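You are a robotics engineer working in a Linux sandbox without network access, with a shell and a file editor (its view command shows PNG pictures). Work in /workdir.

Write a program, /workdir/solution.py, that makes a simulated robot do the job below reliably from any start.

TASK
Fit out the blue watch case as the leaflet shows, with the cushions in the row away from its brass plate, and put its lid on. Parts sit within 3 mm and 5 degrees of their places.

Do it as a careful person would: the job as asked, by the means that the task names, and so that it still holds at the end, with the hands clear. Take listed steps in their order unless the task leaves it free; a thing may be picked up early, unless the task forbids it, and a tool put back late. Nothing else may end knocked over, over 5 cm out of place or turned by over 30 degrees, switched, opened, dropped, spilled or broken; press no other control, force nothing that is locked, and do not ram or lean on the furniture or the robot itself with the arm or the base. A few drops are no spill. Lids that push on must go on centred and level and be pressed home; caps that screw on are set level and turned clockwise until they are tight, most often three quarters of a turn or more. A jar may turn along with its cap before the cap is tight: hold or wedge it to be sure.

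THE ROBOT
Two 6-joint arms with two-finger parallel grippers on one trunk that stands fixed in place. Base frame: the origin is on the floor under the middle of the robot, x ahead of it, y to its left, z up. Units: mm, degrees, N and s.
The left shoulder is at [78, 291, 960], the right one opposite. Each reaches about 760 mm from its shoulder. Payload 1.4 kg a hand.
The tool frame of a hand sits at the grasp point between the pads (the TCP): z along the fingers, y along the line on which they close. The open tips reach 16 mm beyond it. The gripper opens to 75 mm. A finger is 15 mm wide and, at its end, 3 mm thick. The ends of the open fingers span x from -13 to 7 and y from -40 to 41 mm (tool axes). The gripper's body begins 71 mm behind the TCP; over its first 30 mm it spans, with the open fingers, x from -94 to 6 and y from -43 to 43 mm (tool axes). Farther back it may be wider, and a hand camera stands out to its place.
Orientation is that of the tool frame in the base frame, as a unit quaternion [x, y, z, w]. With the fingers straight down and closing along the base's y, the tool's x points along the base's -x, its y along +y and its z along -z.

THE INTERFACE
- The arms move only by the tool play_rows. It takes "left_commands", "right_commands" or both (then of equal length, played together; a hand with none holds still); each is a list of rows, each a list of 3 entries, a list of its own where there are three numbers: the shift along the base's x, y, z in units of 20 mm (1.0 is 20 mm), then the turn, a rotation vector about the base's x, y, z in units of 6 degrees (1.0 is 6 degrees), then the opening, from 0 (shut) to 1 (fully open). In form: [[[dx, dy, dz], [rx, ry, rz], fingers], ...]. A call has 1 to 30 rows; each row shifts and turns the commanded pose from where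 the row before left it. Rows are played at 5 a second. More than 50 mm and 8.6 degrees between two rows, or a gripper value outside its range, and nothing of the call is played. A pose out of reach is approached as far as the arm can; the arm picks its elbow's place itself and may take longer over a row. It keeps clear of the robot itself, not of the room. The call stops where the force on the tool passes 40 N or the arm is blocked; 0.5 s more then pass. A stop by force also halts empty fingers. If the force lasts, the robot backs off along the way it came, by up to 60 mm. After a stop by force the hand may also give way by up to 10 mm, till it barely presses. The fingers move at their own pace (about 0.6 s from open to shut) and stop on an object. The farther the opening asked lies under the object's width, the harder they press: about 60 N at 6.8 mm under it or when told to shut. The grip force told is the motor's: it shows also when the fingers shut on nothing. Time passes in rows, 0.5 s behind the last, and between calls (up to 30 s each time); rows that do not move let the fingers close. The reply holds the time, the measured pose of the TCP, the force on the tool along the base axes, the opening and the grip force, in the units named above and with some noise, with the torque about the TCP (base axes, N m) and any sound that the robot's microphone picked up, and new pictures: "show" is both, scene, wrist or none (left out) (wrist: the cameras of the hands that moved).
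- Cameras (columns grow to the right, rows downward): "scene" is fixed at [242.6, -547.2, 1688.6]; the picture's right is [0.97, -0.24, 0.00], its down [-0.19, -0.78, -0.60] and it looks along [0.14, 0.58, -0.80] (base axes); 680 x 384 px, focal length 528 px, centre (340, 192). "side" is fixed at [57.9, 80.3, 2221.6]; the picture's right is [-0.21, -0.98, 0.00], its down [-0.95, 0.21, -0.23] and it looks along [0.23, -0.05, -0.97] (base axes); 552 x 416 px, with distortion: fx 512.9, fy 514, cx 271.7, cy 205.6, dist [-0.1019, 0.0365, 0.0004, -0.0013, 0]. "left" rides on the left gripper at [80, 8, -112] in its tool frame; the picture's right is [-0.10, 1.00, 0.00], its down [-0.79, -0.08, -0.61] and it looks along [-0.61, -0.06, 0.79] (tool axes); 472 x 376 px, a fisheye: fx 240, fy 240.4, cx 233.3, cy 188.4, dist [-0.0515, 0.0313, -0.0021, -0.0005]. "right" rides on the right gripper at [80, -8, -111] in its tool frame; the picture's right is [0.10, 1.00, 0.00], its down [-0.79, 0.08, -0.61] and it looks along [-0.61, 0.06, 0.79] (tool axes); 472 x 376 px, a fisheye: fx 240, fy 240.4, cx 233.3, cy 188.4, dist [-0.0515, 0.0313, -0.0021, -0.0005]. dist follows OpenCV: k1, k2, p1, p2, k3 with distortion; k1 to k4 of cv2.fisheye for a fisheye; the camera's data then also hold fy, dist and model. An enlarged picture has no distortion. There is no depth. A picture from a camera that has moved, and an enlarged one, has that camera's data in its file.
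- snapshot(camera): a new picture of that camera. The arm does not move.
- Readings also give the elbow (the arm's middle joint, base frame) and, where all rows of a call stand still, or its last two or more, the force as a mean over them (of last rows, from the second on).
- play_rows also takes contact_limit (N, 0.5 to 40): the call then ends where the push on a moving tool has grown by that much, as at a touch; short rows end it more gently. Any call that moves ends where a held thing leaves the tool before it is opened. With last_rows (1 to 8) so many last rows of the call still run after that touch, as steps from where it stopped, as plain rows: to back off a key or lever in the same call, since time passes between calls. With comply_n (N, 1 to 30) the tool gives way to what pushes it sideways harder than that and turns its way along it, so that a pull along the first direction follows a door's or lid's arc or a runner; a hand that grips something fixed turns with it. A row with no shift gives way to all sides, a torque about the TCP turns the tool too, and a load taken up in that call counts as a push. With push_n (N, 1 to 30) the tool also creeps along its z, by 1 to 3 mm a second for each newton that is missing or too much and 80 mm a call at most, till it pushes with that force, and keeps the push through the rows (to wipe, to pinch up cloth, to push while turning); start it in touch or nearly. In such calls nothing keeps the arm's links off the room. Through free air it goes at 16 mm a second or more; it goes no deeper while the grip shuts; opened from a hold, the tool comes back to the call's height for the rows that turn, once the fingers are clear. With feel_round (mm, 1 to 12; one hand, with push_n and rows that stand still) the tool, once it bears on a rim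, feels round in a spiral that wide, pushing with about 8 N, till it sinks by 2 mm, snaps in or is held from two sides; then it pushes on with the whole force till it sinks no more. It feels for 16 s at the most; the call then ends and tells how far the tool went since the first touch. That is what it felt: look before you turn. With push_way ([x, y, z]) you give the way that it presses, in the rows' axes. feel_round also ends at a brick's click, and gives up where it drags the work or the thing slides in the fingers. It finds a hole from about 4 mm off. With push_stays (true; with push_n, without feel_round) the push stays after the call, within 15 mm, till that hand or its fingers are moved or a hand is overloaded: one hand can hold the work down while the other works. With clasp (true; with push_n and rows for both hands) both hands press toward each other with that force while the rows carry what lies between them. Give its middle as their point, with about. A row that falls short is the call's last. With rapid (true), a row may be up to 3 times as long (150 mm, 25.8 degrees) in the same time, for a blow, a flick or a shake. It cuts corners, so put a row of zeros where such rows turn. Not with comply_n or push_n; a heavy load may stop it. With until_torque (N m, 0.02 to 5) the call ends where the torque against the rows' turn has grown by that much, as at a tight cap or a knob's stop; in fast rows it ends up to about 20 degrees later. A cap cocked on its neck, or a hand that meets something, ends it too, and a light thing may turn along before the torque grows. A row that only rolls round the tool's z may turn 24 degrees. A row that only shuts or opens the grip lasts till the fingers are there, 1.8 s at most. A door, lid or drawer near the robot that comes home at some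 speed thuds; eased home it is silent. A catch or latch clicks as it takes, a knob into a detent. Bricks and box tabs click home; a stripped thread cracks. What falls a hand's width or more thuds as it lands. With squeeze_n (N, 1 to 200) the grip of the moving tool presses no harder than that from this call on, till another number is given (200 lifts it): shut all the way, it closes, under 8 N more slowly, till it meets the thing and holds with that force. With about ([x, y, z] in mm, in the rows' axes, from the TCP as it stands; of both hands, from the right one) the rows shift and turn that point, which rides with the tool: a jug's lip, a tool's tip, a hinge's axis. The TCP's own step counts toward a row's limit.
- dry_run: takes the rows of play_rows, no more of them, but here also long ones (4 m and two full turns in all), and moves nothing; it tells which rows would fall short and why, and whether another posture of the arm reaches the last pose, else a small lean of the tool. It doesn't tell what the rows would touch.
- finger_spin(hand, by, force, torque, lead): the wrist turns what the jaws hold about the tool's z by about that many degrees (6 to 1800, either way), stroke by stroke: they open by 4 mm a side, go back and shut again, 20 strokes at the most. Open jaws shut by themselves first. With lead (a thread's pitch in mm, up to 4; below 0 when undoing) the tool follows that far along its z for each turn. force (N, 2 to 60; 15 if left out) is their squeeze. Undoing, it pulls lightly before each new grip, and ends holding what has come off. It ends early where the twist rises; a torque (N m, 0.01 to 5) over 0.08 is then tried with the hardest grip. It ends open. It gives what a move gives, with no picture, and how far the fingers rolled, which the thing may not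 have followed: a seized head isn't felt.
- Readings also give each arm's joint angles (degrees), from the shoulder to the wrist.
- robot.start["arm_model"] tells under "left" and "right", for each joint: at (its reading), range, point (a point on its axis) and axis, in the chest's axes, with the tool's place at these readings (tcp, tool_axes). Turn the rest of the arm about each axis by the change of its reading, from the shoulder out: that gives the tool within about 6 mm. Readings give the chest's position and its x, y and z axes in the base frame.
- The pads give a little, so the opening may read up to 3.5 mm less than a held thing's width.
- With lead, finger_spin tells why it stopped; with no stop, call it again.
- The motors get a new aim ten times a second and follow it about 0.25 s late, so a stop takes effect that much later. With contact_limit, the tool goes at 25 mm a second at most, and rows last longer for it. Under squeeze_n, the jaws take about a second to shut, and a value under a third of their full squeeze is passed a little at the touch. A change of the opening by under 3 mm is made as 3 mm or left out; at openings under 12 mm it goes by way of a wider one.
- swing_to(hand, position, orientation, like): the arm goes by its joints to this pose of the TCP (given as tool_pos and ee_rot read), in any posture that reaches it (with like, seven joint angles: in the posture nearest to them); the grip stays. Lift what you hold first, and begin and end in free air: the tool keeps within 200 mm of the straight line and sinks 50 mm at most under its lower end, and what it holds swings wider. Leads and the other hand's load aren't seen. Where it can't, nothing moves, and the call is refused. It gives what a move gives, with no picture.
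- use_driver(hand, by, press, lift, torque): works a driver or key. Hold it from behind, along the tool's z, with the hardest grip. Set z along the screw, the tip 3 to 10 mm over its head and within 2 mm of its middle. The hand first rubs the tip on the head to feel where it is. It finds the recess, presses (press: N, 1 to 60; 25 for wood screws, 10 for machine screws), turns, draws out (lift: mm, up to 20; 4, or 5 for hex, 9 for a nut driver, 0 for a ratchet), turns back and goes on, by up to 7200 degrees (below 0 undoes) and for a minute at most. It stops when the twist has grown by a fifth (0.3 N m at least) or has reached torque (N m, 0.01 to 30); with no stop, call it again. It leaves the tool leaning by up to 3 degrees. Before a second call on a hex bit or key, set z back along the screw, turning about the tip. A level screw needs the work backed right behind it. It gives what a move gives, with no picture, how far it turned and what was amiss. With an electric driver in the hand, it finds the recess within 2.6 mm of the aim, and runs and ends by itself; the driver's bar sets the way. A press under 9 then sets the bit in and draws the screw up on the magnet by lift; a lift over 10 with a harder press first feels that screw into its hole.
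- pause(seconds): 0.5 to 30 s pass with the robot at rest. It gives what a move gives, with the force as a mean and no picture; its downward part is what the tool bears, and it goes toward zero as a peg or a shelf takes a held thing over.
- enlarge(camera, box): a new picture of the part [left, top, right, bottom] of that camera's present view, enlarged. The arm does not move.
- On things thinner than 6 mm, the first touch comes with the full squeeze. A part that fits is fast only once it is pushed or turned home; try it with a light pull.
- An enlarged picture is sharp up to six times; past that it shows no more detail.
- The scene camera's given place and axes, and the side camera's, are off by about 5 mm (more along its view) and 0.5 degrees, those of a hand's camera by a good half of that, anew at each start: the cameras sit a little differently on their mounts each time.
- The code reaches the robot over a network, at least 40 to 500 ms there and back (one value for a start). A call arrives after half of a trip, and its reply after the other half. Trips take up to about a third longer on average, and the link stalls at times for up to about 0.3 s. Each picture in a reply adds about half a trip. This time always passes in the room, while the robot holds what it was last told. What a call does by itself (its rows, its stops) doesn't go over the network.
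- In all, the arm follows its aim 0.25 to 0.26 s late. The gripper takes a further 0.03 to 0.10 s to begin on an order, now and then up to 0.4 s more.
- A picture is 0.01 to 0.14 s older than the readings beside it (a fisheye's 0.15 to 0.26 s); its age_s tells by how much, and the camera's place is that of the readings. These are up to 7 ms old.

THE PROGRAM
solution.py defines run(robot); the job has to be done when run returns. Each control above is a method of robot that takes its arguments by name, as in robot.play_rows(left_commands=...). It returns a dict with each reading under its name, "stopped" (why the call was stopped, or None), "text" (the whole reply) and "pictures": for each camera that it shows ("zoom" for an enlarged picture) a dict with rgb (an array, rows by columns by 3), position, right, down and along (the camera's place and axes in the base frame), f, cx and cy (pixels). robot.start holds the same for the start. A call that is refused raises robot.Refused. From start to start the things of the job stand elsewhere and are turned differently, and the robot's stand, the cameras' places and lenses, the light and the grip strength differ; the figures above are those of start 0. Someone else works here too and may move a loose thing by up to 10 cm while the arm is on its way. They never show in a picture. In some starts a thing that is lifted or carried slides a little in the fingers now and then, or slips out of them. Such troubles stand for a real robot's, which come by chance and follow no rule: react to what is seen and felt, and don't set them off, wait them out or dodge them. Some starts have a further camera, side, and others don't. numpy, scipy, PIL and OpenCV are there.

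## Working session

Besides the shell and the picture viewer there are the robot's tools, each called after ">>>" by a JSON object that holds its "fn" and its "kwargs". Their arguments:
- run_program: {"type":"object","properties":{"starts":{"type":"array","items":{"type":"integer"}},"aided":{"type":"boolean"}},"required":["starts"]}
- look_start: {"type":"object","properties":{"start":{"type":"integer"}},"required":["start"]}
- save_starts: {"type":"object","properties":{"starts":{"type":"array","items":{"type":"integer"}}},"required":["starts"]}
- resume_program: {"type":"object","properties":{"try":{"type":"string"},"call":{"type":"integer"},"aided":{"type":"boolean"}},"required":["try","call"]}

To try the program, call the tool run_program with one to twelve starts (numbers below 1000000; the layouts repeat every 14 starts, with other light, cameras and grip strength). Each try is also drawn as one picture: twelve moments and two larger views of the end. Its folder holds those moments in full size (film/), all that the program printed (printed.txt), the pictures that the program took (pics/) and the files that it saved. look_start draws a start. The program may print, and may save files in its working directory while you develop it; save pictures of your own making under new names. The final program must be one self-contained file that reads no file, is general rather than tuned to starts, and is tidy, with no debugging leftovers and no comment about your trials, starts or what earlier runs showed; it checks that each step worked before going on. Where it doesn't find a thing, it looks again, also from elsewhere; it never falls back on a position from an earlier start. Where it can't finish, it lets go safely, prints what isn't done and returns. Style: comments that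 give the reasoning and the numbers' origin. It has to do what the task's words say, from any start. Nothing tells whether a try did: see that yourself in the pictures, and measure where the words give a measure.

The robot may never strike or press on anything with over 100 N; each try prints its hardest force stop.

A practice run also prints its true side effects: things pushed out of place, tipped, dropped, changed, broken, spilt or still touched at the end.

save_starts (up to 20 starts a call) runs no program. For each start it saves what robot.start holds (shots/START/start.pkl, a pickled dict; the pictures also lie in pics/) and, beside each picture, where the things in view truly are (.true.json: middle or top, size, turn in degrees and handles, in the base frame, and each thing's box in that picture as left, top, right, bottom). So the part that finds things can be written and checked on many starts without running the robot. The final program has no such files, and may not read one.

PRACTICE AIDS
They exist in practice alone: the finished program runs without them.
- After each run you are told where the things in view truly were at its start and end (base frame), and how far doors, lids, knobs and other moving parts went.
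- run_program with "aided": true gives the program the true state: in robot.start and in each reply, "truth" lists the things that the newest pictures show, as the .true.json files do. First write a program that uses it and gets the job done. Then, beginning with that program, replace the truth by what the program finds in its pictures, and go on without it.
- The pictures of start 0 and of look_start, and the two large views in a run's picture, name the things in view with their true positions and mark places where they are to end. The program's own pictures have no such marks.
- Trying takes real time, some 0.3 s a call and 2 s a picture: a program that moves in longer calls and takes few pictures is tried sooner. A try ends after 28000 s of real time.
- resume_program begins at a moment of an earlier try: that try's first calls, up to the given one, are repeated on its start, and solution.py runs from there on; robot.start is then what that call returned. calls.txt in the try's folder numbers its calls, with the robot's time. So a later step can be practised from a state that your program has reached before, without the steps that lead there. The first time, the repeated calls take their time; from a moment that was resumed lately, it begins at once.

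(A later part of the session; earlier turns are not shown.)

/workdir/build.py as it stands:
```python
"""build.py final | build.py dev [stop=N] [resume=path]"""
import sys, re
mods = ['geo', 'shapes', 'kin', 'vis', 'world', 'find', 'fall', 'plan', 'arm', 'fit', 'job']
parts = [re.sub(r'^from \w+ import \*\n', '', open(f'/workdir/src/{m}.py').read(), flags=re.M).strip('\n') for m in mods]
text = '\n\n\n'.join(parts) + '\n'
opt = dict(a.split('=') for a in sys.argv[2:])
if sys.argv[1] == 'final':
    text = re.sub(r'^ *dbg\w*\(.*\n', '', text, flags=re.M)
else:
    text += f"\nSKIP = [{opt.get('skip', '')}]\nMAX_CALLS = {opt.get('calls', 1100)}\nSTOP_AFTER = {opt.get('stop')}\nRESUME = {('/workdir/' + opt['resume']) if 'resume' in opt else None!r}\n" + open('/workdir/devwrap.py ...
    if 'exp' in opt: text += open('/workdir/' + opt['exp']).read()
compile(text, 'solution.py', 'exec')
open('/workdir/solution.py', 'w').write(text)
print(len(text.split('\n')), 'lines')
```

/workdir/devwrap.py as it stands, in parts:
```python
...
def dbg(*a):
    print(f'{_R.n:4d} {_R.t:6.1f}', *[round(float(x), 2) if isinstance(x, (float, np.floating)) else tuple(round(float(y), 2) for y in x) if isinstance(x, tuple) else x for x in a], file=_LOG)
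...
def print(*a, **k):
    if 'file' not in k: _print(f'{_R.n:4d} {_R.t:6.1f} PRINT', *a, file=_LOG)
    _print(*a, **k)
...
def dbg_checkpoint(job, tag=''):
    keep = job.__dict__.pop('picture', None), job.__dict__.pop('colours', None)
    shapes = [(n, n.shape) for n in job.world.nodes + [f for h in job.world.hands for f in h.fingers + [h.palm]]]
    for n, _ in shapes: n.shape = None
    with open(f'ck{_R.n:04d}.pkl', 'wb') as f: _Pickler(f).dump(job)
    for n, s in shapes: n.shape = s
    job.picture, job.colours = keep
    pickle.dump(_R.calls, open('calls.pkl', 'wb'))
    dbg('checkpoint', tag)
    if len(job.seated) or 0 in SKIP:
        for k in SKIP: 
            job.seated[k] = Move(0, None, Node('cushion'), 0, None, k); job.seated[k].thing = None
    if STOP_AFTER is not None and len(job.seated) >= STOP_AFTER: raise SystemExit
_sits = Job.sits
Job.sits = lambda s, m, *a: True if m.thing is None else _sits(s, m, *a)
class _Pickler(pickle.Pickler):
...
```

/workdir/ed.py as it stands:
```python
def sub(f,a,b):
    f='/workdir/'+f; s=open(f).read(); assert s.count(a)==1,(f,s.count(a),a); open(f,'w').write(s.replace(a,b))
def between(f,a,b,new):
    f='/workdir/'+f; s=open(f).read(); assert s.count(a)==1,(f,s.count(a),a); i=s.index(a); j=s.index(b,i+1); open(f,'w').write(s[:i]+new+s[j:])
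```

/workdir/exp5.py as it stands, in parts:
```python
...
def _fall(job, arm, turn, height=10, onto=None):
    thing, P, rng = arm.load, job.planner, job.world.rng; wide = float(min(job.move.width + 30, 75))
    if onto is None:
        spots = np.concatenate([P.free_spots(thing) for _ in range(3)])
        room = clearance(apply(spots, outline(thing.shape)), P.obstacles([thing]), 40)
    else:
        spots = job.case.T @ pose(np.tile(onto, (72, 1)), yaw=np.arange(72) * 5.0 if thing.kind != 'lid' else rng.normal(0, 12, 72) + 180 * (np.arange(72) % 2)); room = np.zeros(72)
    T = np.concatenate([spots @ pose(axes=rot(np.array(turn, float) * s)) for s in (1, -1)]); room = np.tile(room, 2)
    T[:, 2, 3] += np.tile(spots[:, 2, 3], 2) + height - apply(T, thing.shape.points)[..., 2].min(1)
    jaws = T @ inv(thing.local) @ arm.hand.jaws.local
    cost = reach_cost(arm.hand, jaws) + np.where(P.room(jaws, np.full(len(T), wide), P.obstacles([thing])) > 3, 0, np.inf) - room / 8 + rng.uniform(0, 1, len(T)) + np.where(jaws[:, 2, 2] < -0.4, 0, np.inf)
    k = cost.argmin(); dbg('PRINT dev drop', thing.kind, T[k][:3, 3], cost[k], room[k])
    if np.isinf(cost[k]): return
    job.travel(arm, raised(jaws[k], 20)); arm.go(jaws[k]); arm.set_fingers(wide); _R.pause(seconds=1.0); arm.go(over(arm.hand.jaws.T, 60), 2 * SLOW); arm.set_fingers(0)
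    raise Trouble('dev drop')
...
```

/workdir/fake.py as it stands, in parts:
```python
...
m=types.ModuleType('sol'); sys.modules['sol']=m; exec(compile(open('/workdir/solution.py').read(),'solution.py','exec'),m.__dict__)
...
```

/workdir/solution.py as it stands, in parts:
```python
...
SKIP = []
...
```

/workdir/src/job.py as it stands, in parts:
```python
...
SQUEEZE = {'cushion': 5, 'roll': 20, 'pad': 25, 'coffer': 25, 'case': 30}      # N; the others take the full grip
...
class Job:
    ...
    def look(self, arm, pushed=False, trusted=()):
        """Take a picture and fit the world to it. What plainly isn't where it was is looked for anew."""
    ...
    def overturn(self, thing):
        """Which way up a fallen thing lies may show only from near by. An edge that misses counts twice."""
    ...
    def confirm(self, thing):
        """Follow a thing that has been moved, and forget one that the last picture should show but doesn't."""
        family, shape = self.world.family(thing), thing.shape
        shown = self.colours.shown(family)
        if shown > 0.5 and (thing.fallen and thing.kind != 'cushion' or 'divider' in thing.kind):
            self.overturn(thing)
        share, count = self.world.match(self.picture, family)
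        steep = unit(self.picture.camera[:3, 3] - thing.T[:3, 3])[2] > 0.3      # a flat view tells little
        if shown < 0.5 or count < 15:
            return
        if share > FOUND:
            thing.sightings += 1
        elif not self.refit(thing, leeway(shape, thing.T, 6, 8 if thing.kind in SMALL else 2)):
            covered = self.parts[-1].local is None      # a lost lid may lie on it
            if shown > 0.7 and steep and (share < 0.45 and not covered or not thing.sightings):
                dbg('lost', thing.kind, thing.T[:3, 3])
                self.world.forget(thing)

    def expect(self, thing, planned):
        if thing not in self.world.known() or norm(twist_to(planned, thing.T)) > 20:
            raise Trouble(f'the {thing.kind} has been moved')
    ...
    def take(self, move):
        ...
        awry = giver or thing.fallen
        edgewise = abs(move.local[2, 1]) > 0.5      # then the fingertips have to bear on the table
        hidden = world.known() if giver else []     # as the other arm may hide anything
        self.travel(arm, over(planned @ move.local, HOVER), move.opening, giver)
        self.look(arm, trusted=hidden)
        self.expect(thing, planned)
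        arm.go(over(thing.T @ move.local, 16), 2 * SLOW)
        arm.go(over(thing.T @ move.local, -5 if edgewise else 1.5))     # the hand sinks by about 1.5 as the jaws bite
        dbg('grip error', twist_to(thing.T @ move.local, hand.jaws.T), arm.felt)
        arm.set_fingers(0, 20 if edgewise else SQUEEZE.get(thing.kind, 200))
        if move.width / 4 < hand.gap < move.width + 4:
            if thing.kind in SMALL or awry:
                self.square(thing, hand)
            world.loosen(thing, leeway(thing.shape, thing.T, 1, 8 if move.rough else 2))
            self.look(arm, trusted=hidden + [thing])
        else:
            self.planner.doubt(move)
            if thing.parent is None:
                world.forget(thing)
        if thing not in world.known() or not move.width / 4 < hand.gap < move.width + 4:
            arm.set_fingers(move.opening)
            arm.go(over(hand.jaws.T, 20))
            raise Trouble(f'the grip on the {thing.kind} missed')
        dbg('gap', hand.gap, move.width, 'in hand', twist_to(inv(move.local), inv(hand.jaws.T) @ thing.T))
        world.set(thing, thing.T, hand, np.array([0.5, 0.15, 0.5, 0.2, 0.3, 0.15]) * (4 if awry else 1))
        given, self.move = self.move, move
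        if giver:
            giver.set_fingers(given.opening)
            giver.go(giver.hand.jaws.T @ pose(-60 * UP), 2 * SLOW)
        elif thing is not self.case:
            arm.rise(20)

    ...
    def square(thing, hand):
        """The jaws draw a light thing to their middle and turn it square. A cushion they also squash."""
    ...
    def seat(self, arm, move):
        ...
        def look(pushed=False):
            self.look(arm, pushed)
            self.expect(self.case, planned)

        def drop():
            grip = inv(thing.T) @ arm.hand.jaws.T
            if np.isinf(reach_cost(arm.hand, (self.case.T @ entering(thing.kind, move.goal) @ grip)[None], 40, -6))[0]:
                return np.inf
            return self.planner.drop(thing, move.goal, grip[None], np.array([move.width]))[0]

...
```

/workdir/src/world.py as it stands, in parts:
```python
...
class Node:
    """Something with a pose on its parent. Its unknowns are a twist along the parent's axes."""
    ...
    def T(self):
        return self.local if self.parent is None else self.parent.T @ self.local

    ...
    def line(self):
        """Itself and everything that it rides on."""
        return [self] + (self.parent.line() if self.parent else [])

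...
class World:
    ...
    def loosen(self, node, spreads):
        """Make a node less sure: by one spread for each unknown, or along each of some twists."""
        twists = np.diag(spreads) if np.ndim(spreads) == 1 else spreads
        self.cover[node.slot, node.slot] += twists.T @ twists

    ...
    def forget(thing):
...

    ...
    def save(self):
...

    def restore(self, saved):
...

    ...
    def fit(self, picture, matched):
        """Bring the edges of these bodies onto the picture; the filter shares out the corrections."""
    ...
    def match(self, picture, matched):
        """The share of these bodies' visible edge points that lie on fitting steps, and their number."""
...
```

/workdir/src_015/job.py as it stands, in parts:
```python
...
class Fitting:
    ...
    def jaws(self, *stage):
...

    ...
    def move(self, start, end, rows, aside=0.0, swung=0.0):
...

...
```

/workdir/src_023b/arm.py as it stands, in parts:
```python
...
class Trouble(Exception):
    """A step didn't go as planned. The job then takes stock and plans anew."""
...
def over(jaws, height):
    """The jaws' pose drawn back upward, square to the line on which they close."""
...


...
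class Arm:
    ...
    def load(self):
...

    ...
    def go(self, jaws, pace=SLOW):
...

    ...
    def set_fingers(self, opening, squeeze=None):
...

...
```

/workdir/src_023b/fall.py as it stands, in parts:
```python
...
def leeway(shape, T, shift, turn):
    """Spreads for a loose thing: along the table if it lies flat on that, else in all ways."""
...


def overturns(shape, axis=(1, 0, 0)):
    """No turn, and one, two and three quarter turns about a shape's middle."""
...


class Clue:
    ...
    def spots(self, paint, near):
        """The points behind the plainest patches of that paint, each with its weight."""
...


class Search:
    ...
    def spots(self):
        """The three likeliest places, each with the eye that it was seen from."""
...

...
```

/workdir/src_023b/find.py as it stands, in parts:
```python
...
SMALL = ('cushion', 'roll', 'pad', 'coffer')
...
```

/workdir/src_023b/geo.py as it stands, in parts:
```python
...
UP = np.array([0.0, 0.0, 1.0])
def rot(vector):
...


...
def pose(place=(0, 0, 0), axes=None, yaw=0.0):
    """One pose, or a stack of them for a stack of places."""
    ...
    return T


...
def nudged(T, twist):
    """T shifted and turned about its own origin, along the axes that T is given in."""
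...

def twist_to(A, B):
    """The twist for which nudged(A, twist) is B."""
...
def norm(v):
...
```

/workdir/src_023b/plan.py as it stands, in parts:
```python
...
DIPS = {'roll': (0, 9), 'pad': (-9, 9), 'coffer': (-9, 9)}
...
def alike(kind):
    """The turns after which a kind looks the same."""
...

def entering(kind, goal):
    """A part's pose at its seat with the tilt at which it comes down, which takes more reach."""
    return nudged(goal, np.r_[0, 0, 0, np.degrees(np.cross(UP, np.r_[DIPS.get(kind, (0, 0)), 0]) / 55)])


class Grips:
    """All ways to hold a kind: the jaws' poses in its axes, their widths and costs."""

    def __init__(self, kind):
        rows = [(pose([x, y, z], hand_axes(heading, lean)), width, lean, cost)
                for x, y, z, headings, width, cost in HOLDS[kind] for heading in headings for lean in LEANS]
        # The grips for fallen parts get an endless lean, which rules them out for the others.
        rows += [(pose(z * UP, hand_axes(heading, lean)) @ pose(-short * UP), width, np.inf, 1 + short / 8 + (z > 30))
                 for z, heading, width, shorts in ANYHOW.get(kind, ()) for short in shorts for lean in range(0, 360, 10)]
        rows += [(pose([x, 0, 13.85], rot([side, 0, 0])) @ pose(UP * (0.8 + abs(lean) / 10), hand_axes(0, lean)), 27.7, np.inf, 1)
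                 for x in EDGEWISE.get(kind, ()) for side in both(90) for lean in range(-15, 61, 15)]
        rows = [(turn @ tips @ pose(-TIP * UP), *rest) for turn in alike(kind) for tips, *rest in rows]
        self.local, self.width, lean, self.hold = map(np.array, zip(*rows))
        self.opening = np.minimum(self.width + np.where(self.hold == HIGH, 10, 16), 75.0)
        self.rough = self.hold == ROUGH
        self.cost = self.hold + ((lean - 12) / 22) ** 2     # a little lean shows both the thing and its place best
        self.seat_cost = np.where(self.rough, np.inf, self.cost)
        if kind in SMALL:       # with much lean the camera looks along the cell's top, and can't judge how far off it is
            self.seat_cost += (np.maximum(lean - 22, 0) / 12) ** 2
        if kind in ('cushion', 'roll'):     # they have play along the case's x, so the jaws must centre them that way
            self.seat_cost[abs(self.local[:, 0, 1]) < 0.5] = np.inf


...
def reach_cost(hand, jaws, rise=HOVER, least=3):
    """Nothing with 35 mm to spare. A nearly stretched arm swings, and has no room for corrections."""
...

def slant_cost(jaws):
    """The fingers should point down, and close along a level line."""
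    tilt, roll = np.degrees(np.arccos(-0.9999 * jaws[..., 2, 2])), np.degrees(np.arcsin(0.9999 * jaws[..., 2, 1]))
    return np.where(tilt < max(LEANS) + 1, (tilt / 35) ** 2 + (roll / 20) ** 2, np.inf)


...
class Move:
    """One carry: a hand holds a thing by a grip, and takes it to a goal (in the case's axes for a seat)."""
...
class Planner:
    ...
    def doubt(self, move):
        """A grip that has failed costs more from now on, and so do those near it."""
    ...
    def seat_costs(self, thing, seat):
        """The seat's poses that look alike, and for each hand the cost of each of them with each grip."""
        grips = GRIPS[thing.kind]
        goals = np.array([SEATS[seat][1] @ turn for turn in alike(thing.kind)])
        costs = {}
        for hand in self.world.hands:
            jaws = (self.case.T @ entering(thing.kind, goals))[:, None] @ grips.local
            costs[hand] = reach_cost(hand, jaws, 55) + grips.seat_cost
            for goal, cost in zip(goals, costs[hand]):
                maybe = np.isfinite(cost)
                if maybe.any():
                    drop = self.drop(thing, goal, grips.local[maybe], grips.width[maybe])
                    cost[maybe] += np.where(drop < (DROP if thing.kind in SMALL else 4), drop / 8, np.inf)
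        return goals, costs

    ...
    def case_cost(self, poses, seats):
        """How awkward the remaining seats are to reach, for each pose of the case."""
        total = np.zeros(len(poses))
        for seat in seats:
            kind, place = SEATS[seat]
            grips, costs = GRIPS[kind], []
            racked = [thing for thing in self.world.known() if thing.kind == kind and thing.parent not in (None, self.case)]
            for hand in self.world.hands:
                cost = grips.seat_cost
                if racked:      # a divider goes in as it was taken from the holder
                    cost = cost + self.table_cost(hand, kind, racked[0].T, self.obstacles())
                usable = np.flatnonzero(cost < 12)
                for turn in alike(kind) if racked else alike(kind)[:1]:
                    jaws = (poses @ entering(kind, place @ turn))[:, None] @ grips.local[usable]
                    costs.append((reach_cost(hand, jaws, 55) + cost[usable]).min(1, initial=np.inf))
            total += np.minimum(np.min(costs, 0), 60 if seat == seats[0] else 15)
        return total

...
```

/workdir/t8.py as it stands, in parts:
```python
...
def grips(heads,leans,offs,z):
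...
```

```bash
cd /workdir; python3 - <<'EOF'
import glob,re,numpy as np,pickle
E=[]
for f in sorted(glob.glob('runs/02[0-4]_*/dbg.txt')):
    for l in open(f):
        if 'MOVE' in l: mv=l[12:75]
        if 'grip error' in l:
            v=np.array(l.split('[')[1].split(']')[0].split(),float); E.append(v)
            if np.linalg.norm(v[:3]-[0,0,1.5])>4.5: print(f[5:18],l[:5],v,mv)
E=np.array(E); print(len(E),E.mean(0).round(1),E.std(0).round(1))
C=pickle.load(open('/workdir/runs/024_start18/calls.pkl','rb'))
for c in C[352:354]: print(np.array([r[0] for r in c[2]['right_commands']]).sum(0)*20, c[3]['text'][:600])
EOF
```

```text
020_start0/db  666  [ 1.1  0.9 12.1  0.1 -0.2 -0. ] === MOVE coffer left lean 20 seat 12 cost 1.76 from [ 293.9 -13
020_start11/d  510  [-14.2  -0.5 -20.9  -0.1   3.9  -0.2] === MOVE cushion right lean 35 seat None cost 4.6 from [ 673.5 
020_start11/d  787  [ 1.2  1.   5.9  0.  -0.4  0.1] === MOVE lid left lean 60 seat None cost 58.07 from [788.1 230.
021_start15/d  565  [-2.4  2.5 -2.4  0.6  0.5 -0.4] === MOVE roll left lean 28 seat 9 cost 1.53 from [ 350.8 -181.2
021_start15/d  621  [ 2.3  0.2  5.9  0.2 -0.4  0. ] === MOVE roll right lean 48 seat None cost 6.36 from [677.1 -88
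022_start13/d  297  [ 8.6 -1.4 10.2 -0.3 -1.8  0.1] === MOVE cushion right lean 10 seat None cost 0.01 from [ 538. 
022_start13/d  352  [35.9 23.8 25.7  5.8 -8.1  1.5] === MOVE coffer right lean 35 seat None cost 1.09 from [ 400.1 
022_start5/db  250  [  6.4   3.  -10.8   0.5  -1.3   0.4] === MOVE roll right lean 10 seat None cost 0.01 from [ 396.9 -2
022_start5/db  260  [ 3.2  2.5 14.3  0.5 -1.2 -0.3] === MOVE cushion right lean 28 seat None cost 0.53 from [535.5 
024_start18/d  354  [ 3.5  0.4 10.3  0.1 -0.6 -0.4] === MOVE cushion right lean 54 seat None cost 9.4 from [710.3 -
024_start31/d  335  [-1.8 -1.4 -2.6  0.   0.5 -0.3] === MOVE cushion right lean 48 seat None cost 6.42 from [671.6 
428 [ 0.1  0.1  1.6 -0.  -0.  -0. ] [2.2 1.5 2.3 0.3 0.5 0.2]
[ -7.46413831   5.78400039 -20.82414364] t: 625.5
left_tool_pos: [262.2, 443.8, 984.8]
left_ee_rot: [-0.277, 0.96, 0.015, -0.033]
left_ft_force: [-1.0, -0.6, 0.3]
left_torque: [-0.02, 0.0, 0.05]
left_finger_gap: 50.6
left_gripper_force: 0.0
left_joint angles: [-33.4, 7.0, 0.0, 96.7, 79.3, 92.8, -1.0]
left_elbow: [104.0, 328.8, 1222.1]
right_tool_pos: [691.5, -48.7, 785.4]
right_ee_rot: [-0.354, 0.815, 0.163, 0.428]
right_ft_force: [1.3, -0.8, -0.7]
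right_torque: [-0.01, 0.03, 0.02]
right_finger_gap: 70.4
right_gripper_force: 0.2
right_joint angles: [17.7, 76.0, 0.0, 41.6, 11.0, 68.6, -18.9]
right_elbow: [323.1, -215.8, 1023.9]
right 
[ 6.13478052 -2.94987371 -9.06936037] t: 627.1
left_tool_pos: [262.2, 443.8, 984.8]
left_ee_rot: [-0.277, 0.96, 0.015, -0.033]
left_ft_force: [0.0, -0.7, 0.8]
left_torque: [0.01, -0.02, 0.02]
left_finger_gap: 50.6
left_gripper_force: 0.0
left_joint angles: [-33.4, 7.0, 0.0, 96.7, 79.3, 92.8, -1.0]
left_elbow: [104.0, 328.8, 1222.1]
right_tool_pos: [698.8, -48.8, 783.7]
right_ee_rot: [-0.346, 0.814, 0.161, 0.439]
right_ft_force: [0.1, -0.3, 0.8]
right_torque: [-0.01, -0.01, -0.04]
right_finger_gap: 70.4
right_gripper_force: 0.1
right_joint angles: [17.6, 77.6, 0.0, 39.6, 9.9, 69.0, -18.0]
right_elbow: [324.9, -215.9, 1017.1]
right 
```

```bash
cd /workdir; cat > /tmp/e1.py <<'EOF'
from ed import *
between('src/job.py', "        dbg('grip error'", "        dbg('gap', hand.gap", '''        dbg('grip error', twist_to(thing.T @ move.local, hand.jaws.T), arm.felt)
        arrived = norm(twist_to(thing.T @ move.local, hand.jaws.T)[:3]) < 8     # if not, a finger has landed on it
        if arrived:
            arm.set_fingers(0, 20 if edgewise else SQUEEZE.get(thing.kind, 200))
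        if not (arrived and move.width / 4 < hand.gap < move.width + 4):
            self.planner.doubt(move)
            if thing.parent is None:
                world.forget(thing)
            arm.set_fingers(move.opening)
            arm.go(over(hand.jaws.T, 20))
            raise Trouble(f'the grip on the {thing.kind} missed')
        if thing.kind in SMALL or awry:
            self.square(thing, hand)
        world.loosen(thing, leeway(thing.shape, thing.T, 1, 8 if move.rough else 2))
        self.look(arm, trusted=hidden + thing.line())
''')
sub('src/job.py', '''                self.world.forget(thing)
            if arm.hand.T[2, 3] <''', '''                self.world.forget(thing)
            elif not thing and arm.opening == 0 and arm.hand.gap > 2:       # it was stopped while gripping
                arm.set_fingers(arm.hand.gap + 12)
            if arm.hand.T[2, 3] <''')
sub('exp5.py', "T = np.concatenate([spots @ pose(axes=rot(np.array(turn, float) * s)) for s in (1, -1)]); room = np.tile(room, 2)\n    T[:, 2, 3] += np.tile(spots[:, 2, 3], 2)", "A = alike(thing.kind); T = np.concatenate([spots @ pose(axes=rot(a[:3, :3] @ np.array(turn, float))) for a in A]); room = np.tile(room, len(A))\n    T[:, 2, 3] += np.tile(spots[:, 2, 3], len(A))")
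EOF
PYTHONPATH=/workdir python3 /tmp/e1.py
cat exp5.py > exp5b.py; cat >> exp5b.py <<'EOF'
DROPS = {'cushion': [([75, 0, 0], 8)], 'roll': [([0, 40, 0], 12)], 'pad': [([70, 0, 0], 8)], 'coffer': [([75, 0, 0], 8)], 'lid': [([0, 3, 0], 6, [25, -35, 48])]}
EOF
python3 build.py dev calls=1000 skip=0,1,2,3,5,6,7,9,10 exp=exp5b.py; timeout 560 python3 fake.py 7; grep -E "PRINT|MOVE|search|FAKE|END" /tmp/fake7/dbg.txt | cut -c1-150
```

```text
2217 lines
Setback: dev drop.
The cushion has slipped out of the hand.
Setback: dev drop.
The roll has slipped out of the hand.
Setback: dev drop.
The pad has slipped out of the hand.
Setback: 'NoneType' object has no attribute 'kind'.
UNEXPECTED AttributeError("'NoneType' object has no attribute 'kind'")
Setback: the case has been moved.
Setback: 'NoneType' object has no attribute 'kind'.
UNEXPECTED AttributeError("'NoneType' object has no attribute 'kind'")
Setback: 'NoneType' object has no attribute 'kind'.
UNEXPECTED AttributeError("'NoneType' object has no attribute 'kind'")
Setback: 'NoneType' object has no attribute 'kind'.
UNEXPECTED AttributeError("'NoneType' object has no attribute 'kind'")
Setback: 'NoneType' object has no attribute 'kind'.
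UNEXPECTED AttributeError("'NoneType' object has no attribute 'kind'")
Setback: 'NoneType' object has no attribute 'kind'.
UNEXPECTED AttributeError("'NoneType' object has no attribute 'kind'")
Setback: 'NoneType' object has no attribute 'kind'.
UNEXPECTED AttributeError("'NoneType' object has no attribute 'kind'")
Setback: 'NoneType' object has no attribute 'kind'.
UNEXPECTED AttributeError("'NoneType' object has no attribute 'kind'")
Setback: 'NoneType' object has no attribute 'kind'.
UNEXPECTED AttributeError("'NoneType' object has no attribute 'kind'")
Setback: 'NoneType' object has no attribute 'kind'.
UNEXPECTED AttributeError("'NoneType' object has no attribute 'kind'")
Setback: 'NoneType' object has no attribute 'kind'.
UNEXPECTED AttributeError("'NoneType' object has no attribute 'kind'")
Setback: 'NoneType' object has no attribute 'kind'.
UNEXPECTED AttributeError("'NoneType' object has no attribute 'kind'")
Not in place: lid.
LEFT lid [470. 307. 740.]
LEFT roll [ 581.7 -337.   740. ]
LEFT roll [ 567. -252.  740.]
LEFT cushion [ 650. -271.  740.]
LEFT cushion [ 653. -195.  740.]
LEFT cushion [ 729. -311.  740.]
LEFT long divider [444.  -8. 748.]
LEFT short divider [414.5 -20.5 748. ]
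LEFT short divider [385.1 -33.  748. ]
LEFT short divider [355.6 -45.5 748. ]
  40   46.2 === MOVE cushion right lean 28 seat 4 cost 1.65 from [ 490.  -362.7  740. ] to [-90.  30.   6.] wall 15
  49   56.5 PRINT dev drop cushion [ 526.9 -334.   772.1] -4.97 40
  55   67.0 PRINT Setback: dev drop.
  57   68.0 PRINT The cushion has slipped out of the hand.
  64   77.7 search cushion 2 16 0.99 [ 522.  -353.4  767. ] [  0. -10.  -0.]
  64   77.7 === MOVE cushion right lean 48 seat None cost 7.05 from [ 530.5 -333.9  766.9] to [ 539.6 -343.5  740. ] wall 28
  82  100.5 === MOVE cushion right lean 28 seat 4 cost 1.65 from [ 541.9 -342.2  740. ] to [-90.  30.   6.] wall 30
 116  139.3 === MOVE roll right lean 28 seat 8 cost 1.78 from [ 368.1 -168.1  739.9] to [-108.6  -30.     6. ] wall 33
 125  149.6 PRINT dev drop roll [ 583.3 -337.5  757.8] -4.99 40
 131  158.9 PRINT Setback: dev drop.
 133  159.9 PRINT The roll has slipped out of the hand.
 140  170.2 === MOVE roll right lean 28 seat 8 cost 1.78 from [ 358.1 -277.2  740. ] to [-108.6  -30.     6. ] wall 36
 150  179.5 FAKE out of reach -5.67
 150  179.5 FAKE out of reach -5.67
 153  183.5 FAKE out of reach -2.88
 178  220.6 FAKE out of reach -2.13
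 178  220.6 FAKE out of reach -3.27
 178  220.6 FAKE out of reach -3.27
 180  222.8 === MOVE pad right lean 28 seat 11 cost 1.33 from [ 462.3 -180.1  740.1] to [-30. -30.   6.] wall 39
 189  231.5 PRINT dev drop pad [ 439.2 -248.6  773.7] -4.94 40
 195  242.0 PRINT Setback: dev drop.
 197  243.0 PRINT The pad has slipped out of the hand.
 203  249.6 search pad 2 8 1.0 [ 444.2 -268.2  767.4] [-10.  -0.  -0.]
 203  249.6 === MOVE pad right lean 54 seat None cost 9.0 from [ 441.1 -248.5  767.4] to [ 435.1 -243.   740. ] wall 52
 221  271.6 === MOVE pad right lean 28 seat 11 cost 1.45 from [ 433.3 -243.1  740. ] to [-30. -30.   6.] wall 54
 231  282.1 FAKE out of reach -3.37
 231  282.1 FAKE out of reach -23.88
 231  282.1 FAKE out of reach -34.2
 231  282.1 FAKE out of reach -34.2
 234  286.5 FAKE out of reach -31.59
 234  286.5 FAKE out of reach -27.29
 234  286.5 FAKE out of reach -20.86
 234  286.5 FAKE out of reach -14.45
 234  286.5 FAKE out of reach -8.06
 234  286.5 FAKE out of reach -1.7
 253  313.6 FAKE out of reach -2.83
 253  313.6 FAKE out of reach -6.16
 253  313.6 FAKE out of reach -6.16
 253  313.6 FAKE out of reach -6.16
 253  313.6 FAKE out of reach -6.16
 254  315.3 FAKE out of reach -9.49
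 254  315.3 FAKE out of reach -12.82
 254  315.3 FAKE out of reach -16.16
 254  315.3 FAKE out of reach -16.16
 254  315.3 FAKE out of reach -16.16
 254  315.3 FAKE out of reach -16.16
 255  317.0 FAKE out of reach -19.51
 255  317.0 FAKE out of reach -22.86
 255  317.0 FAKE out of reach -26.22
 255  317.0 FAKE out of reach -26.22
 255  317.0 FAKE out of reach -26.22
 255  317.0 FAKE out of reach -26.22
 256  318.7 FAKE out of reach -26.13
 256  318.7 FAKE out of reach -26.03
 256  318.7 FAKE out of reach -26.03
 256  318.7 FAKE out of reach -26.03
 256  318.7 FAKE out of reach -26.03
 257  320.2 FAKE out of reach -25.94
 257  320.2 FAKE out of reach -25.85
 257  320.2 FAKE out of reach -25.85
 257  320.2 FAKE out of reach -25.85
 257  320.2 FAKE out of reach -25.85
 258  321.7 FAKE out of reach -25.77
 258  321.7 FAKE out of reach -25.69
 258  321.7 FAKE out of reach -25.69
 258  321.7 FAKE out of reach -25.69
 258  321.7 FAKE out of reach -25.69
 259  323.2 FAKE out of reach -25.61
 259  323.2 FAKE out of reach -25.54
 259  323.2 FAKE out of reach -25.54
 259  323.2 FAKE out of reach -25.54
 259  323.2 FAKE out of reach -25.54
 260  324.7 FAKE out of reach -25.47
 260  324.7 FAKE out of reach -25.4
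 260  324.7 FAKE out of reach -25.4
 260  324.7 FAKE out of reach -25.4
 260  324.7 FAKE out of reach -25.4
 261  326.2 FAKE out of reach -25.34
 261  326.2 FAKE out of reach -25.29
 261  326.2 FAKE out of reach -25.29
 261  326.2 FAKE out of reach -25.29
 261  326.2 FAKE out of reach -25.29
 262  327.7 FAKE out of reach -25.24
 262  327.7 FAKE out of reach -25.19
 262  327.7 FAKE out of reach -25.19
 262  327.7 FAKE out of reach -25.19
 262  327.7 FAKE out of reach -25.19
 263  329.2 FAKE out of reach -25.14
 263  329.2 FAKE out of reach -25.1
 263  329.2 FAKE out of reach -25.1
 263  329.2 FAKE out of reach -25.1
 263  329.2 FAKE out of reach -25.1
 264  330.7 FAKE out of reach -25.07
 264  330.7 FAKE out of reach -25.03
 264  330.7 FAKE out of reach -25.03
 264  330.7 FAKE out of reach -25.03
 264  330.7 FAKE out of reach -25.03
 265  332.2 FAKE out of reach -25.03
 265  332.2 FAKE out of reach -25.03
 266  333.1 FAKE out of reach -25.03
 266  333.1 FAKE out of reach -26.44
 266  333.1 FAKE out of reach -28.89
 266  333.1 FAKE out of reach -30.74
 266  333.1 FAKE out of reach -31.73
 266  333.1 FAKE out of reach -31.73
 268  335.3 === MOVE coffer right lean 10 seat None cost 5.01 from [ 374.  -360.4  740. ] to [ 370.1 -169.6  740. ] wall 59
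 269  335.3 FAKE out of reach -19.99
 277  345.6 PRINT dev drop coffer [370.6 153.5 774.5] inf 19
 286  355.5 === MOVE coffer left lean 28 seat 12 cost 2.53 from [ 370.  -169.6  740. ] to [ 90. -30.   6.] wall 63
 329  417.2 PRINT Setback: 'NoneType' object has no attribute 'kind'.
 329  417.2 PRINT ERROR Traceback (most recent call last):
 331  417.7 FAKE out of reach -1.08
 331  417.7 FAKE out of reach -1.08
 332  420.5 PRINT Setback: the case has been moved.
 342  437.3 PRINT Setback: 'NoneType' object has no attribute 'kind'.
 342  437.3 PRINT ERROR Traceback (most recent call last):
 344  438.3 PRINT Setback: 'NoneType' object has no attribute 'kind'.
 344  438.3 PRINT ERROR Traceback (most recent call last):
 346  439.3 PRINT Setback: 'NoneType' object has no attribute 'kind'.
 346  439.3 PRINT ERROR Traceback (most recent call last):
 348  440.3 PRINT Setback: 'NoneType' object has no attribute 'kind'.
 348  440.3 PRINT ERROR Traceback (most recent call last):
 350  441.3 PRINT Setback: 'NoneType' object has no attribute 'kind'.
 350  441.3 PRINT ERROR Traceback (most recent call last):
 352  442.3 PRINT Setback: 'NoneType' object has no attribute 'kind'.
 352  442.3 PRINT ERROR Traceback (most recent call last):
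 354  443.3 PRINT Setback: 'NoneType' object has no attribute 'kind'.
 354  443.3 PRINT ERROR Traceback (most recent call last):
 356  444.3 PRINT Setback: 'NoneType' object has no attribute 'kind'.
 356  444.3 PRINT ERROR Traceback (most recent call last):
 358  445.3 PRINT Setback: 'NoneType' object has no attribute 'kind'.
 358  445.3 PRINT ERROR Traceback (most recent call last):
 360  446.3 PRINT Setback: 'NoneType' object has no attribute 'kind'.
 360  446.3 PRINT ERROR Traceback (most recent call last):
 362  447.3 PRINT Setback: 'NoneType' object has no attribute 'kind'.
 362  447.3 PRINT ERROR Traceback (most recent call last):
 365  451.6 PRINT Not in place: lid.
 365  451.6 END wall 69
```

```bash
cd /workdir; cat > /tmp/e1.py <<'EOF'
from ed import *
between('src/plan.py', "def entering(kind, goal):", "class Grips:", "")
sub('src/plan.py', '''def slant_cost(jaws):''', '''def entry_cost(hand, kind, case, goal, grips, rise=55, least=3):
    """The reach cost of a seat with each grip, for a part that is level or tilted as it comes down."""
    goals = [goal] + [nudged(goal, np.r_[0, 0, 0, np.cross(UP, np.degrees(np.r_[DIPS[each], 0] / 55))])
                      for each in DIPS if each == kind]
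    return np.max([reach_cost(hand, (case @ T)[..., None, :, :] @ grips, rise, least) for T in goals], 0)


def slant_cost(jaws):''')
sub('src/plan.py', '''    goals = [goal] + [nudged(goal, np.r_[0, 0, 0, np.cross(UP, np.degrees(np.r_[DIPS[each], 0] / 55))])
                      for each in DIPS if each == kind]
''', '''    goals = [goal]
    if kind in DIPS:
        goals.append(nudged(goal, np.r_[0, 0, 0, np.cross(UP, np.degrees(np.r_[DIPS[kind], 0] / 55))]))
''')
sub('src/plan.py', '''            jaws = (self.case.T @ entering(thing.kind, goals))[:, None] @ grips.local
            costs[hand] = reach_cost(hand, jaws, 55) + grips.seat_cost
''', '''            costs[hand] = entry_cost(hand, thing.kind, self.case.T, goals, grips.local) + grips.seat_cost
''')
sub('src/plan.py', '''                    jaws = (poses @ entering(kind, place @ turn))[:, None] @ grips.local[usable]
                    costs.append((reach_cost(hand, jaws, 55) + cost[usable]).min(1, initial=np.inf))
''', '''                    total_cost = entry_cost(hand, kind, poses, place @ turn, grips.local[usable]) + cost[usable]
                    costs.append(total_cost.min(1, initial=np.inf))
'''.replace('total_cost','each'))
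sub('src/job.py', "if np.isinf(reach_cost(arm.hand, (self.case.T @ entering(thing.kind, move.goal) @ grip)[None], 40, -6))[0]:", "if np.isinf(entry_cost(arm.hand, thing.kind, self.case.T, move.goal, grip[None], 40, -6))[0]:")
sub('devwrap.py', '''    if len(job.seated) or 0 in SKIP:
        for k in SKIP: 
            job.seated[k] = Move(0, None, Node('cushion'), 0, None, k); job.seated[k].thing = None
''', '''    if len(job.seated) or 0 in SKIP and job.move:
        for k in SKIP: 
            job.seated[k] = Move(0, None, Node('cushion'), 0, None, k); job.seated[k].thing = Node('none')
''')
sub('devwrap.py', "True if m.thing is None else", "True if m.thing.kind == 'none' else")
EOF
PYTHONPATH=/workdir python3 /tmp/e1.py
python3 build.py dev calls=1000 skip=0,1,2,3,5,6,7,9,10 exp=exp5b.py; (timeout 560 python3 fake.py 9 >/dev/null &); timeout 560 python3 fake.py 7 > /dev/null; sleep 20; for l in 7 9; do grep -E "PRINT|MOVE|search|FAKE|END" /tmp/fake$l/dbg.txt | cut -c1-130 | awk '!/out of reach/ || n++<3'; done
```

```text
2219 lines
  20   21.8 === MOVE case left lean 28 seat None cost -33.61 from [591.1  18.8 740. ] to [537.6  35.  740. ] wall 35
  34   39.5 === MOVE cushion right lean 10 seat None cost 4.05 from [ 490.2 -363.3  740. ] to [355.1  80.6 740. ] wall 49
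  44   53.3 PRINT dev drop cushion [ 482.7 -303.6  772.1] inf 33
  53   64.6 === MOVE cushion left lean 20 seat 4 cost 0.88 from [354.9  80.9 740. ] to [-90.  30.   6.] wall 58
  89  109.2 === MOVE roll left lean 28 seat 8 cost 1.78 from [ 368.  -168.5  739.9] to [-108.6  -30.     6. ] wall 67
  98  120.1 PRINT dev drop roll [362.6 172.5 757.8] -4.98 40
 104  131.2 PRINT Setback: dev drop.
 105  131.7 PRINT The roll has slipped out of the hand.
 113  140.5 === MOVE roll left lean 10 seat 8 cost 0.96 from [364.8 170.4 740. ] to [-108.6  -30.     6. ] wall 79
 154  191.2 === MOVE pad right lean 10 seat None cost 2.92 from [ 461.9 -180.5  740.1] to [ 424.4 -138.5  740. ] wall 101
 164  205.2 PRINT dev drop pad [ 474.7 -163.8  773.7] inf 15
 173  214.7 === MOVE pad left lean 28 seat 11 cost 0.78 from [ 424.7 -139.1  740. ] to [-30. -30.   6.] wall 114
 221  281.5 === MOVE coffer right lean 35 seat 12 cost 4.14 from [ 373.9 -360.5  739.9] to [ 90. -30.   6.] wall 127
 231  296.1 PRINT dev drop coffer [ 462.2 -332.8  774.5] -5.0 40
 237  306.4 PRINT Setback: dev drop.
 239  307.4 PRINT The coffer has slipped out of the hand.
 246  317.7 search coffer 2 8 0.0 [ 460.1 -311.6  767.5] [10. -0.  0.]
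 249  320.1 search coffer 3 8 1.0 [ 460.  -311.7  767.5] [ -0. -10.   0.]
 249  320.1 === MOVE coffer right lean 48 seat None cost 9.54 from [ 465.6 -331.9  767.5] to [ 471.9 -317.2  740. ] wall 173
 267  342.5 === MOVE coffer right lean 35 seat 12 cost 4.14 from [ 472.2 -318.3  740. ] to [ 90. -30.   6.] wall 181
 312  401.5 === MOVE lid left lean 35 seat 13 cost 1.09 from [470.9 306.8 740. ] to [ 0.  0. 29.] wall 193
 321  410.6 PRINT dev drop lid [514.7   0.7 801.1] 0.01 0.0
 327  420.3 PRINT Setback: dev drop.
 328  420.8 PRINT The lid has slipped out of the hand.
 337  437.5 search lid 2 33 0.92 [512.3   0.6 797.3] [ 0.  0. 10.]
 337  437.5 === MOVE lid left lean 28 seat None cost 5.58 from [512.4   0.5 769.5] to [438.  232.3 740. ] wall 249
 355  458.3 === MOVE lid left lean 35 seat 13 cost 1.09 from [433.9 233.9 740. ] to [ 0.  0. 29.] wall 255
 400  515.9 PRINT The case is fitted out and its lid is on.
 400  515.9 END wall 271
  20   22.2 === MOVE case left lean 20 seat None cost -18.99 from [569.7  20.9 740. ] to [523.4  19.8 740. ] wall 31
  34   39.7 === MOVE cushion right lean 10 seat None cost 5.24 from [ 479.6 -155.7  740. ] to [ 443.9 -142.3  740. ] wall 46
  44   54.7 PRINT dev drop cushion [ 471.5 -179.1  772.1] inf 36
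  53   64.6 === MOVE cushion left lean 28 seat 4 cost 3.2 from [ 443.5 -142.9  740. ] to [-90.  30.   6.] wall 56
  92  113.7 === MOVE roll right lean 10 seat None cost 3.82 from [ 375.4 -182.2  740.1] to [ 365.1 -179.   740. ] wall 72
 102  127.1 PRINT dev drop roll [ 458.3 -175.6  757.8] -5.0 40
 108  136.2 PRINT Setback: dev drop.
 110  137.2 PRINT The roll has slipped out of the hand.
 117  145.1 === MOVE roll right lean 10 seat None cost 3.5 from [ 459.1 -177.1  740. ] to [333.8 -28.6 740. ] wall 89
 135  163.5 === MOVE roll left lean 20 seat 8 cost 1.01 from [335.  -28.5 740. ] to [-108.6  -30.     6. ] wall 96
 177  220.3 === MOVE pad left lean 20 seat 11 cost 0.23 from [336.3 -96.1 740. ] to [-30. -30.   6.] wall 110
 186  229.6 PRINT dev drop pad [ 367.3 -127.8  773.7] -4.2 34
 193  243.4 PRINT Setback: dev drop.
 194  243.9 PRINT The pad has slipped out of the hand.
 203  257.8 search pad 2 8 0.55 [ 348.1 -132.5  774.3] [ 2.1 -9.1 -3.5]
 206  260.8 search pad 3 8 0.99 [ 347.4 -132.3  767.4] [-10.   0.   0.]
 206  260.8 === MOVE pad left lean 48 seat None cost 5.63 from [ 366.8 -127.6  767.4] to [ 352.7 -134.5  740. ] wall 173
 211  272.6 PRINT Setback: the pad has been moved.
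 214  275.9 === MOVE pad left lean 100 seat None cost 14.33 from [ 328.3 -136.9  767.5] to [365.5  37.7 914.6] wall 195
 217  278.5 PRINT Setback: the pad has been moved.
 220  281.8 === MOVE pad left lean 48 seat None cost 5.65 from [ 366.9 -127.5  767.4] to [ 345.  -138.7  740. ] wall 213
 238  303.0 === MOVE pad left lean 20 seat 11 cost 0.26 from [ 343.4 -140.4  740. ] to [-30. -30.   6.] wall 220
 285  362.9 === MOVE coffer right lean 28 seat 12 cost 2.53 from [ 370.4 -247.5  739.9] to [ 90. -30.   6.] wall 233
 295  377.5 PRINT dev drop coffer [ 385.3 -189.1  774.5] -4.99 40
 301  388.0 PRINT Setback: dev drop.
 303  389.0 PRINT The coffer has slipped out of the hand.
 310  398.9 search coffer 2 10 1.0 [ 376.  -169.4  767.4] [ -0. -10.  -0.]
 310  398.9 === MOVE coffer right lean 48 seat None cost 7.95 from [ 385.3 -188.2  767.4] to [ 372.3 -210.4  740. ] wall 273
 329  423.8 === MOVE coffer right lean 28 seat 12 cost 2.53 from [ 367.4 -215.1  740. ] to [ 90. -30.   6.] wall 275
 374  482.6 === MOVE lid left lean 48 seat 13 cost 2.95 from [485.3 310.9 740.1] to [ 0.  0. 29.] wall 279
 383  491.9 PRINT dev drop lid [489.5  -2.3 800.7] 0.07 0.0
 389  502.6 PRINT Setback: dev drop.
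 390  503.1 PRINT The lid has slipped out of the hand.
```

```bash
cd /workdir; grep overturn /tmp/fake9/dbg.txt /tmp/fake7/dbg.txt | cut -c1-120; tail -n 4 /tmp/fake9/dbg.txt | cut -c1-150; sed -i 's/jaws\[:, 2, 2\] < -0.4/jaws[:, 2, 2] < -0.15/' exp5.py; cat exp5.py > exp5b.py; cat >> exp5b.py <<'EOF'
DROPS = {'cushion': [([60, 0, 0], 8)] * 2, 'roll': [([0, 40, 0], 12)], 'pad': [([62, 0, 0], 8)] * 2, 'coffer': [([68, 0, 0], 8)] * 2, 'lid': [([0, 3, 0], 6, [25, -35, 48])]}
EOF
sed -i 's/    if np.isinf(cost\[k\]): return/    if np.isinf(cost[k]): thing.dropped = 0; return/' exp5b.py
python3 build.py dev calls=900 skip=0,1,2,3,5,6,7,9,10 exp=exp5b.py
```

```text
/tmp/fake9/dbg.txt: 211  272.6 overturn pad (0.94, 41.28) (0.99, 41.05)
/tmp/fake9/dbg.txt: 217  278.5 overturn pad (0.98, 44.74) (1.0, 46.35)
/tmp/fake9/dbg.txt: 223  284.6 overturn pad (0.95, 42.32) (0.98, 40.29)
/tmp/fake9/dbg.txt: 313  403.5 overturn coffer (1.0, 72.15) (0.23, 48.77)
/tmp/fake9/dbg.txt: 403  528.7 overturn lid (0.99, 187.09) (0.06, 93.66)
/tmp/fake7/dbg.txt: 252  325.3 overturn coffer (1.0, 69.27) (0.21, 48.48)
/tmp/fake7/dbg.txt: 340  440.9 overturn lid (0.99, 152.39) (0.08, 91.69)
 441  575.2     step (30.0, 1.62, 1.0) h 30.0 46.0 R 0.0 [0, 0, 0] low [-0.  0.] high [-0.  0.]
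 442  576.7     step (30.0, -0.25, 1.0) h 30.0 46.0 R 0.0 [0, 0, 0] low [-0.  0.] high [-0.  0.]
 443  578.2     step (30.0, -2.12, 1.0) h 30.0 46.0 R 0.0 [0, 0, 0] low [-0. -0.] high [-0.  0.]
 444  579.7     step (30.0, -4.0, 1.0) h 30.0 46.0 R 0.0 [0, 0, 0] low [-0. -0.] high [-0.  0.]
2219 lines
```

```bash
cd /workdir; cat > /tmp/e1.py <<'EOF'
from ed import *
between('src/job.py', "    def overturn(self, thing):", "    def confirm(self, thing):", '''    def overturn(self, thing):
        """Which way up a fallen thing lies may show only from near by. An edge that misses counts twice."""
        world, before, scores = self.world, self.world.save(), []
        for turn in overturns(thing.shape)[::2]:
            world.restore(before)
            thing.local = thing.local @ turn
            world.loosen(thing, leeway(thing.shape, thing.T, 1, 2))
            world.fit(self.picture, [thing])
            share, count = world.match(self.picture, [thing])
            scores.append(max(3 * share - 2, 0) * count)
        dbg('overturn', thing.kind, *scores)
        if scores[1] < scores[0] + 3:
            world.restore(before)

''')
EOF
PYTHONPATH=/workdir python3 /tmp/e1.py; python3 build.py dev calls=900 skip=0,1,2,3,5,6,7,9,10 exp=exp5b.py; python3 f4.py | grep -v " flip " | tr -d '\n' | sed 's/023_/\n/g; s/  */ /g'
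```

```text
2221 lines

start9 long divider found (array([ 495.1, -272.7, 742. ]), array([ 0., 1., -0.])) 8.9 overturn [90.26, 23.12] flipped False overturn [27.12, 91.26] flipped True overturn [123.67, 5.87] flipped False overturn [10.49, 119.67] flipped True
start9 short divider found (array([566.6, 209. , 742. ]), array([-0., -1., -0.])) 7.1 overturn [67.58, 50.81] flipped False overturn [49.81, 66.86] flipped True overturn [63.89, 31.18] flipped False overturn [30.18, 68.67] flipped True
start4 long divider found (array([435.3, 249.2, 742. ]), array([ 0., 1., -0.])) 8.6 overturn [55.0, 51.0] flipped False overturn [54.0, 56.0] flipped False overturn [42.57, 42.74] flipped False overturn [40.73, 42.14] flipped False
start5 long divider found (array([452.9, 264.6, 742. ]), array([-0., -1., -0.])) 9.1 overturn [69.64, 49.27] flipped False overturn [47.27, 68.64] flipped True overturn [46.09, 41.06] flipped False overturn [36.78, 46.09] flipped True
```

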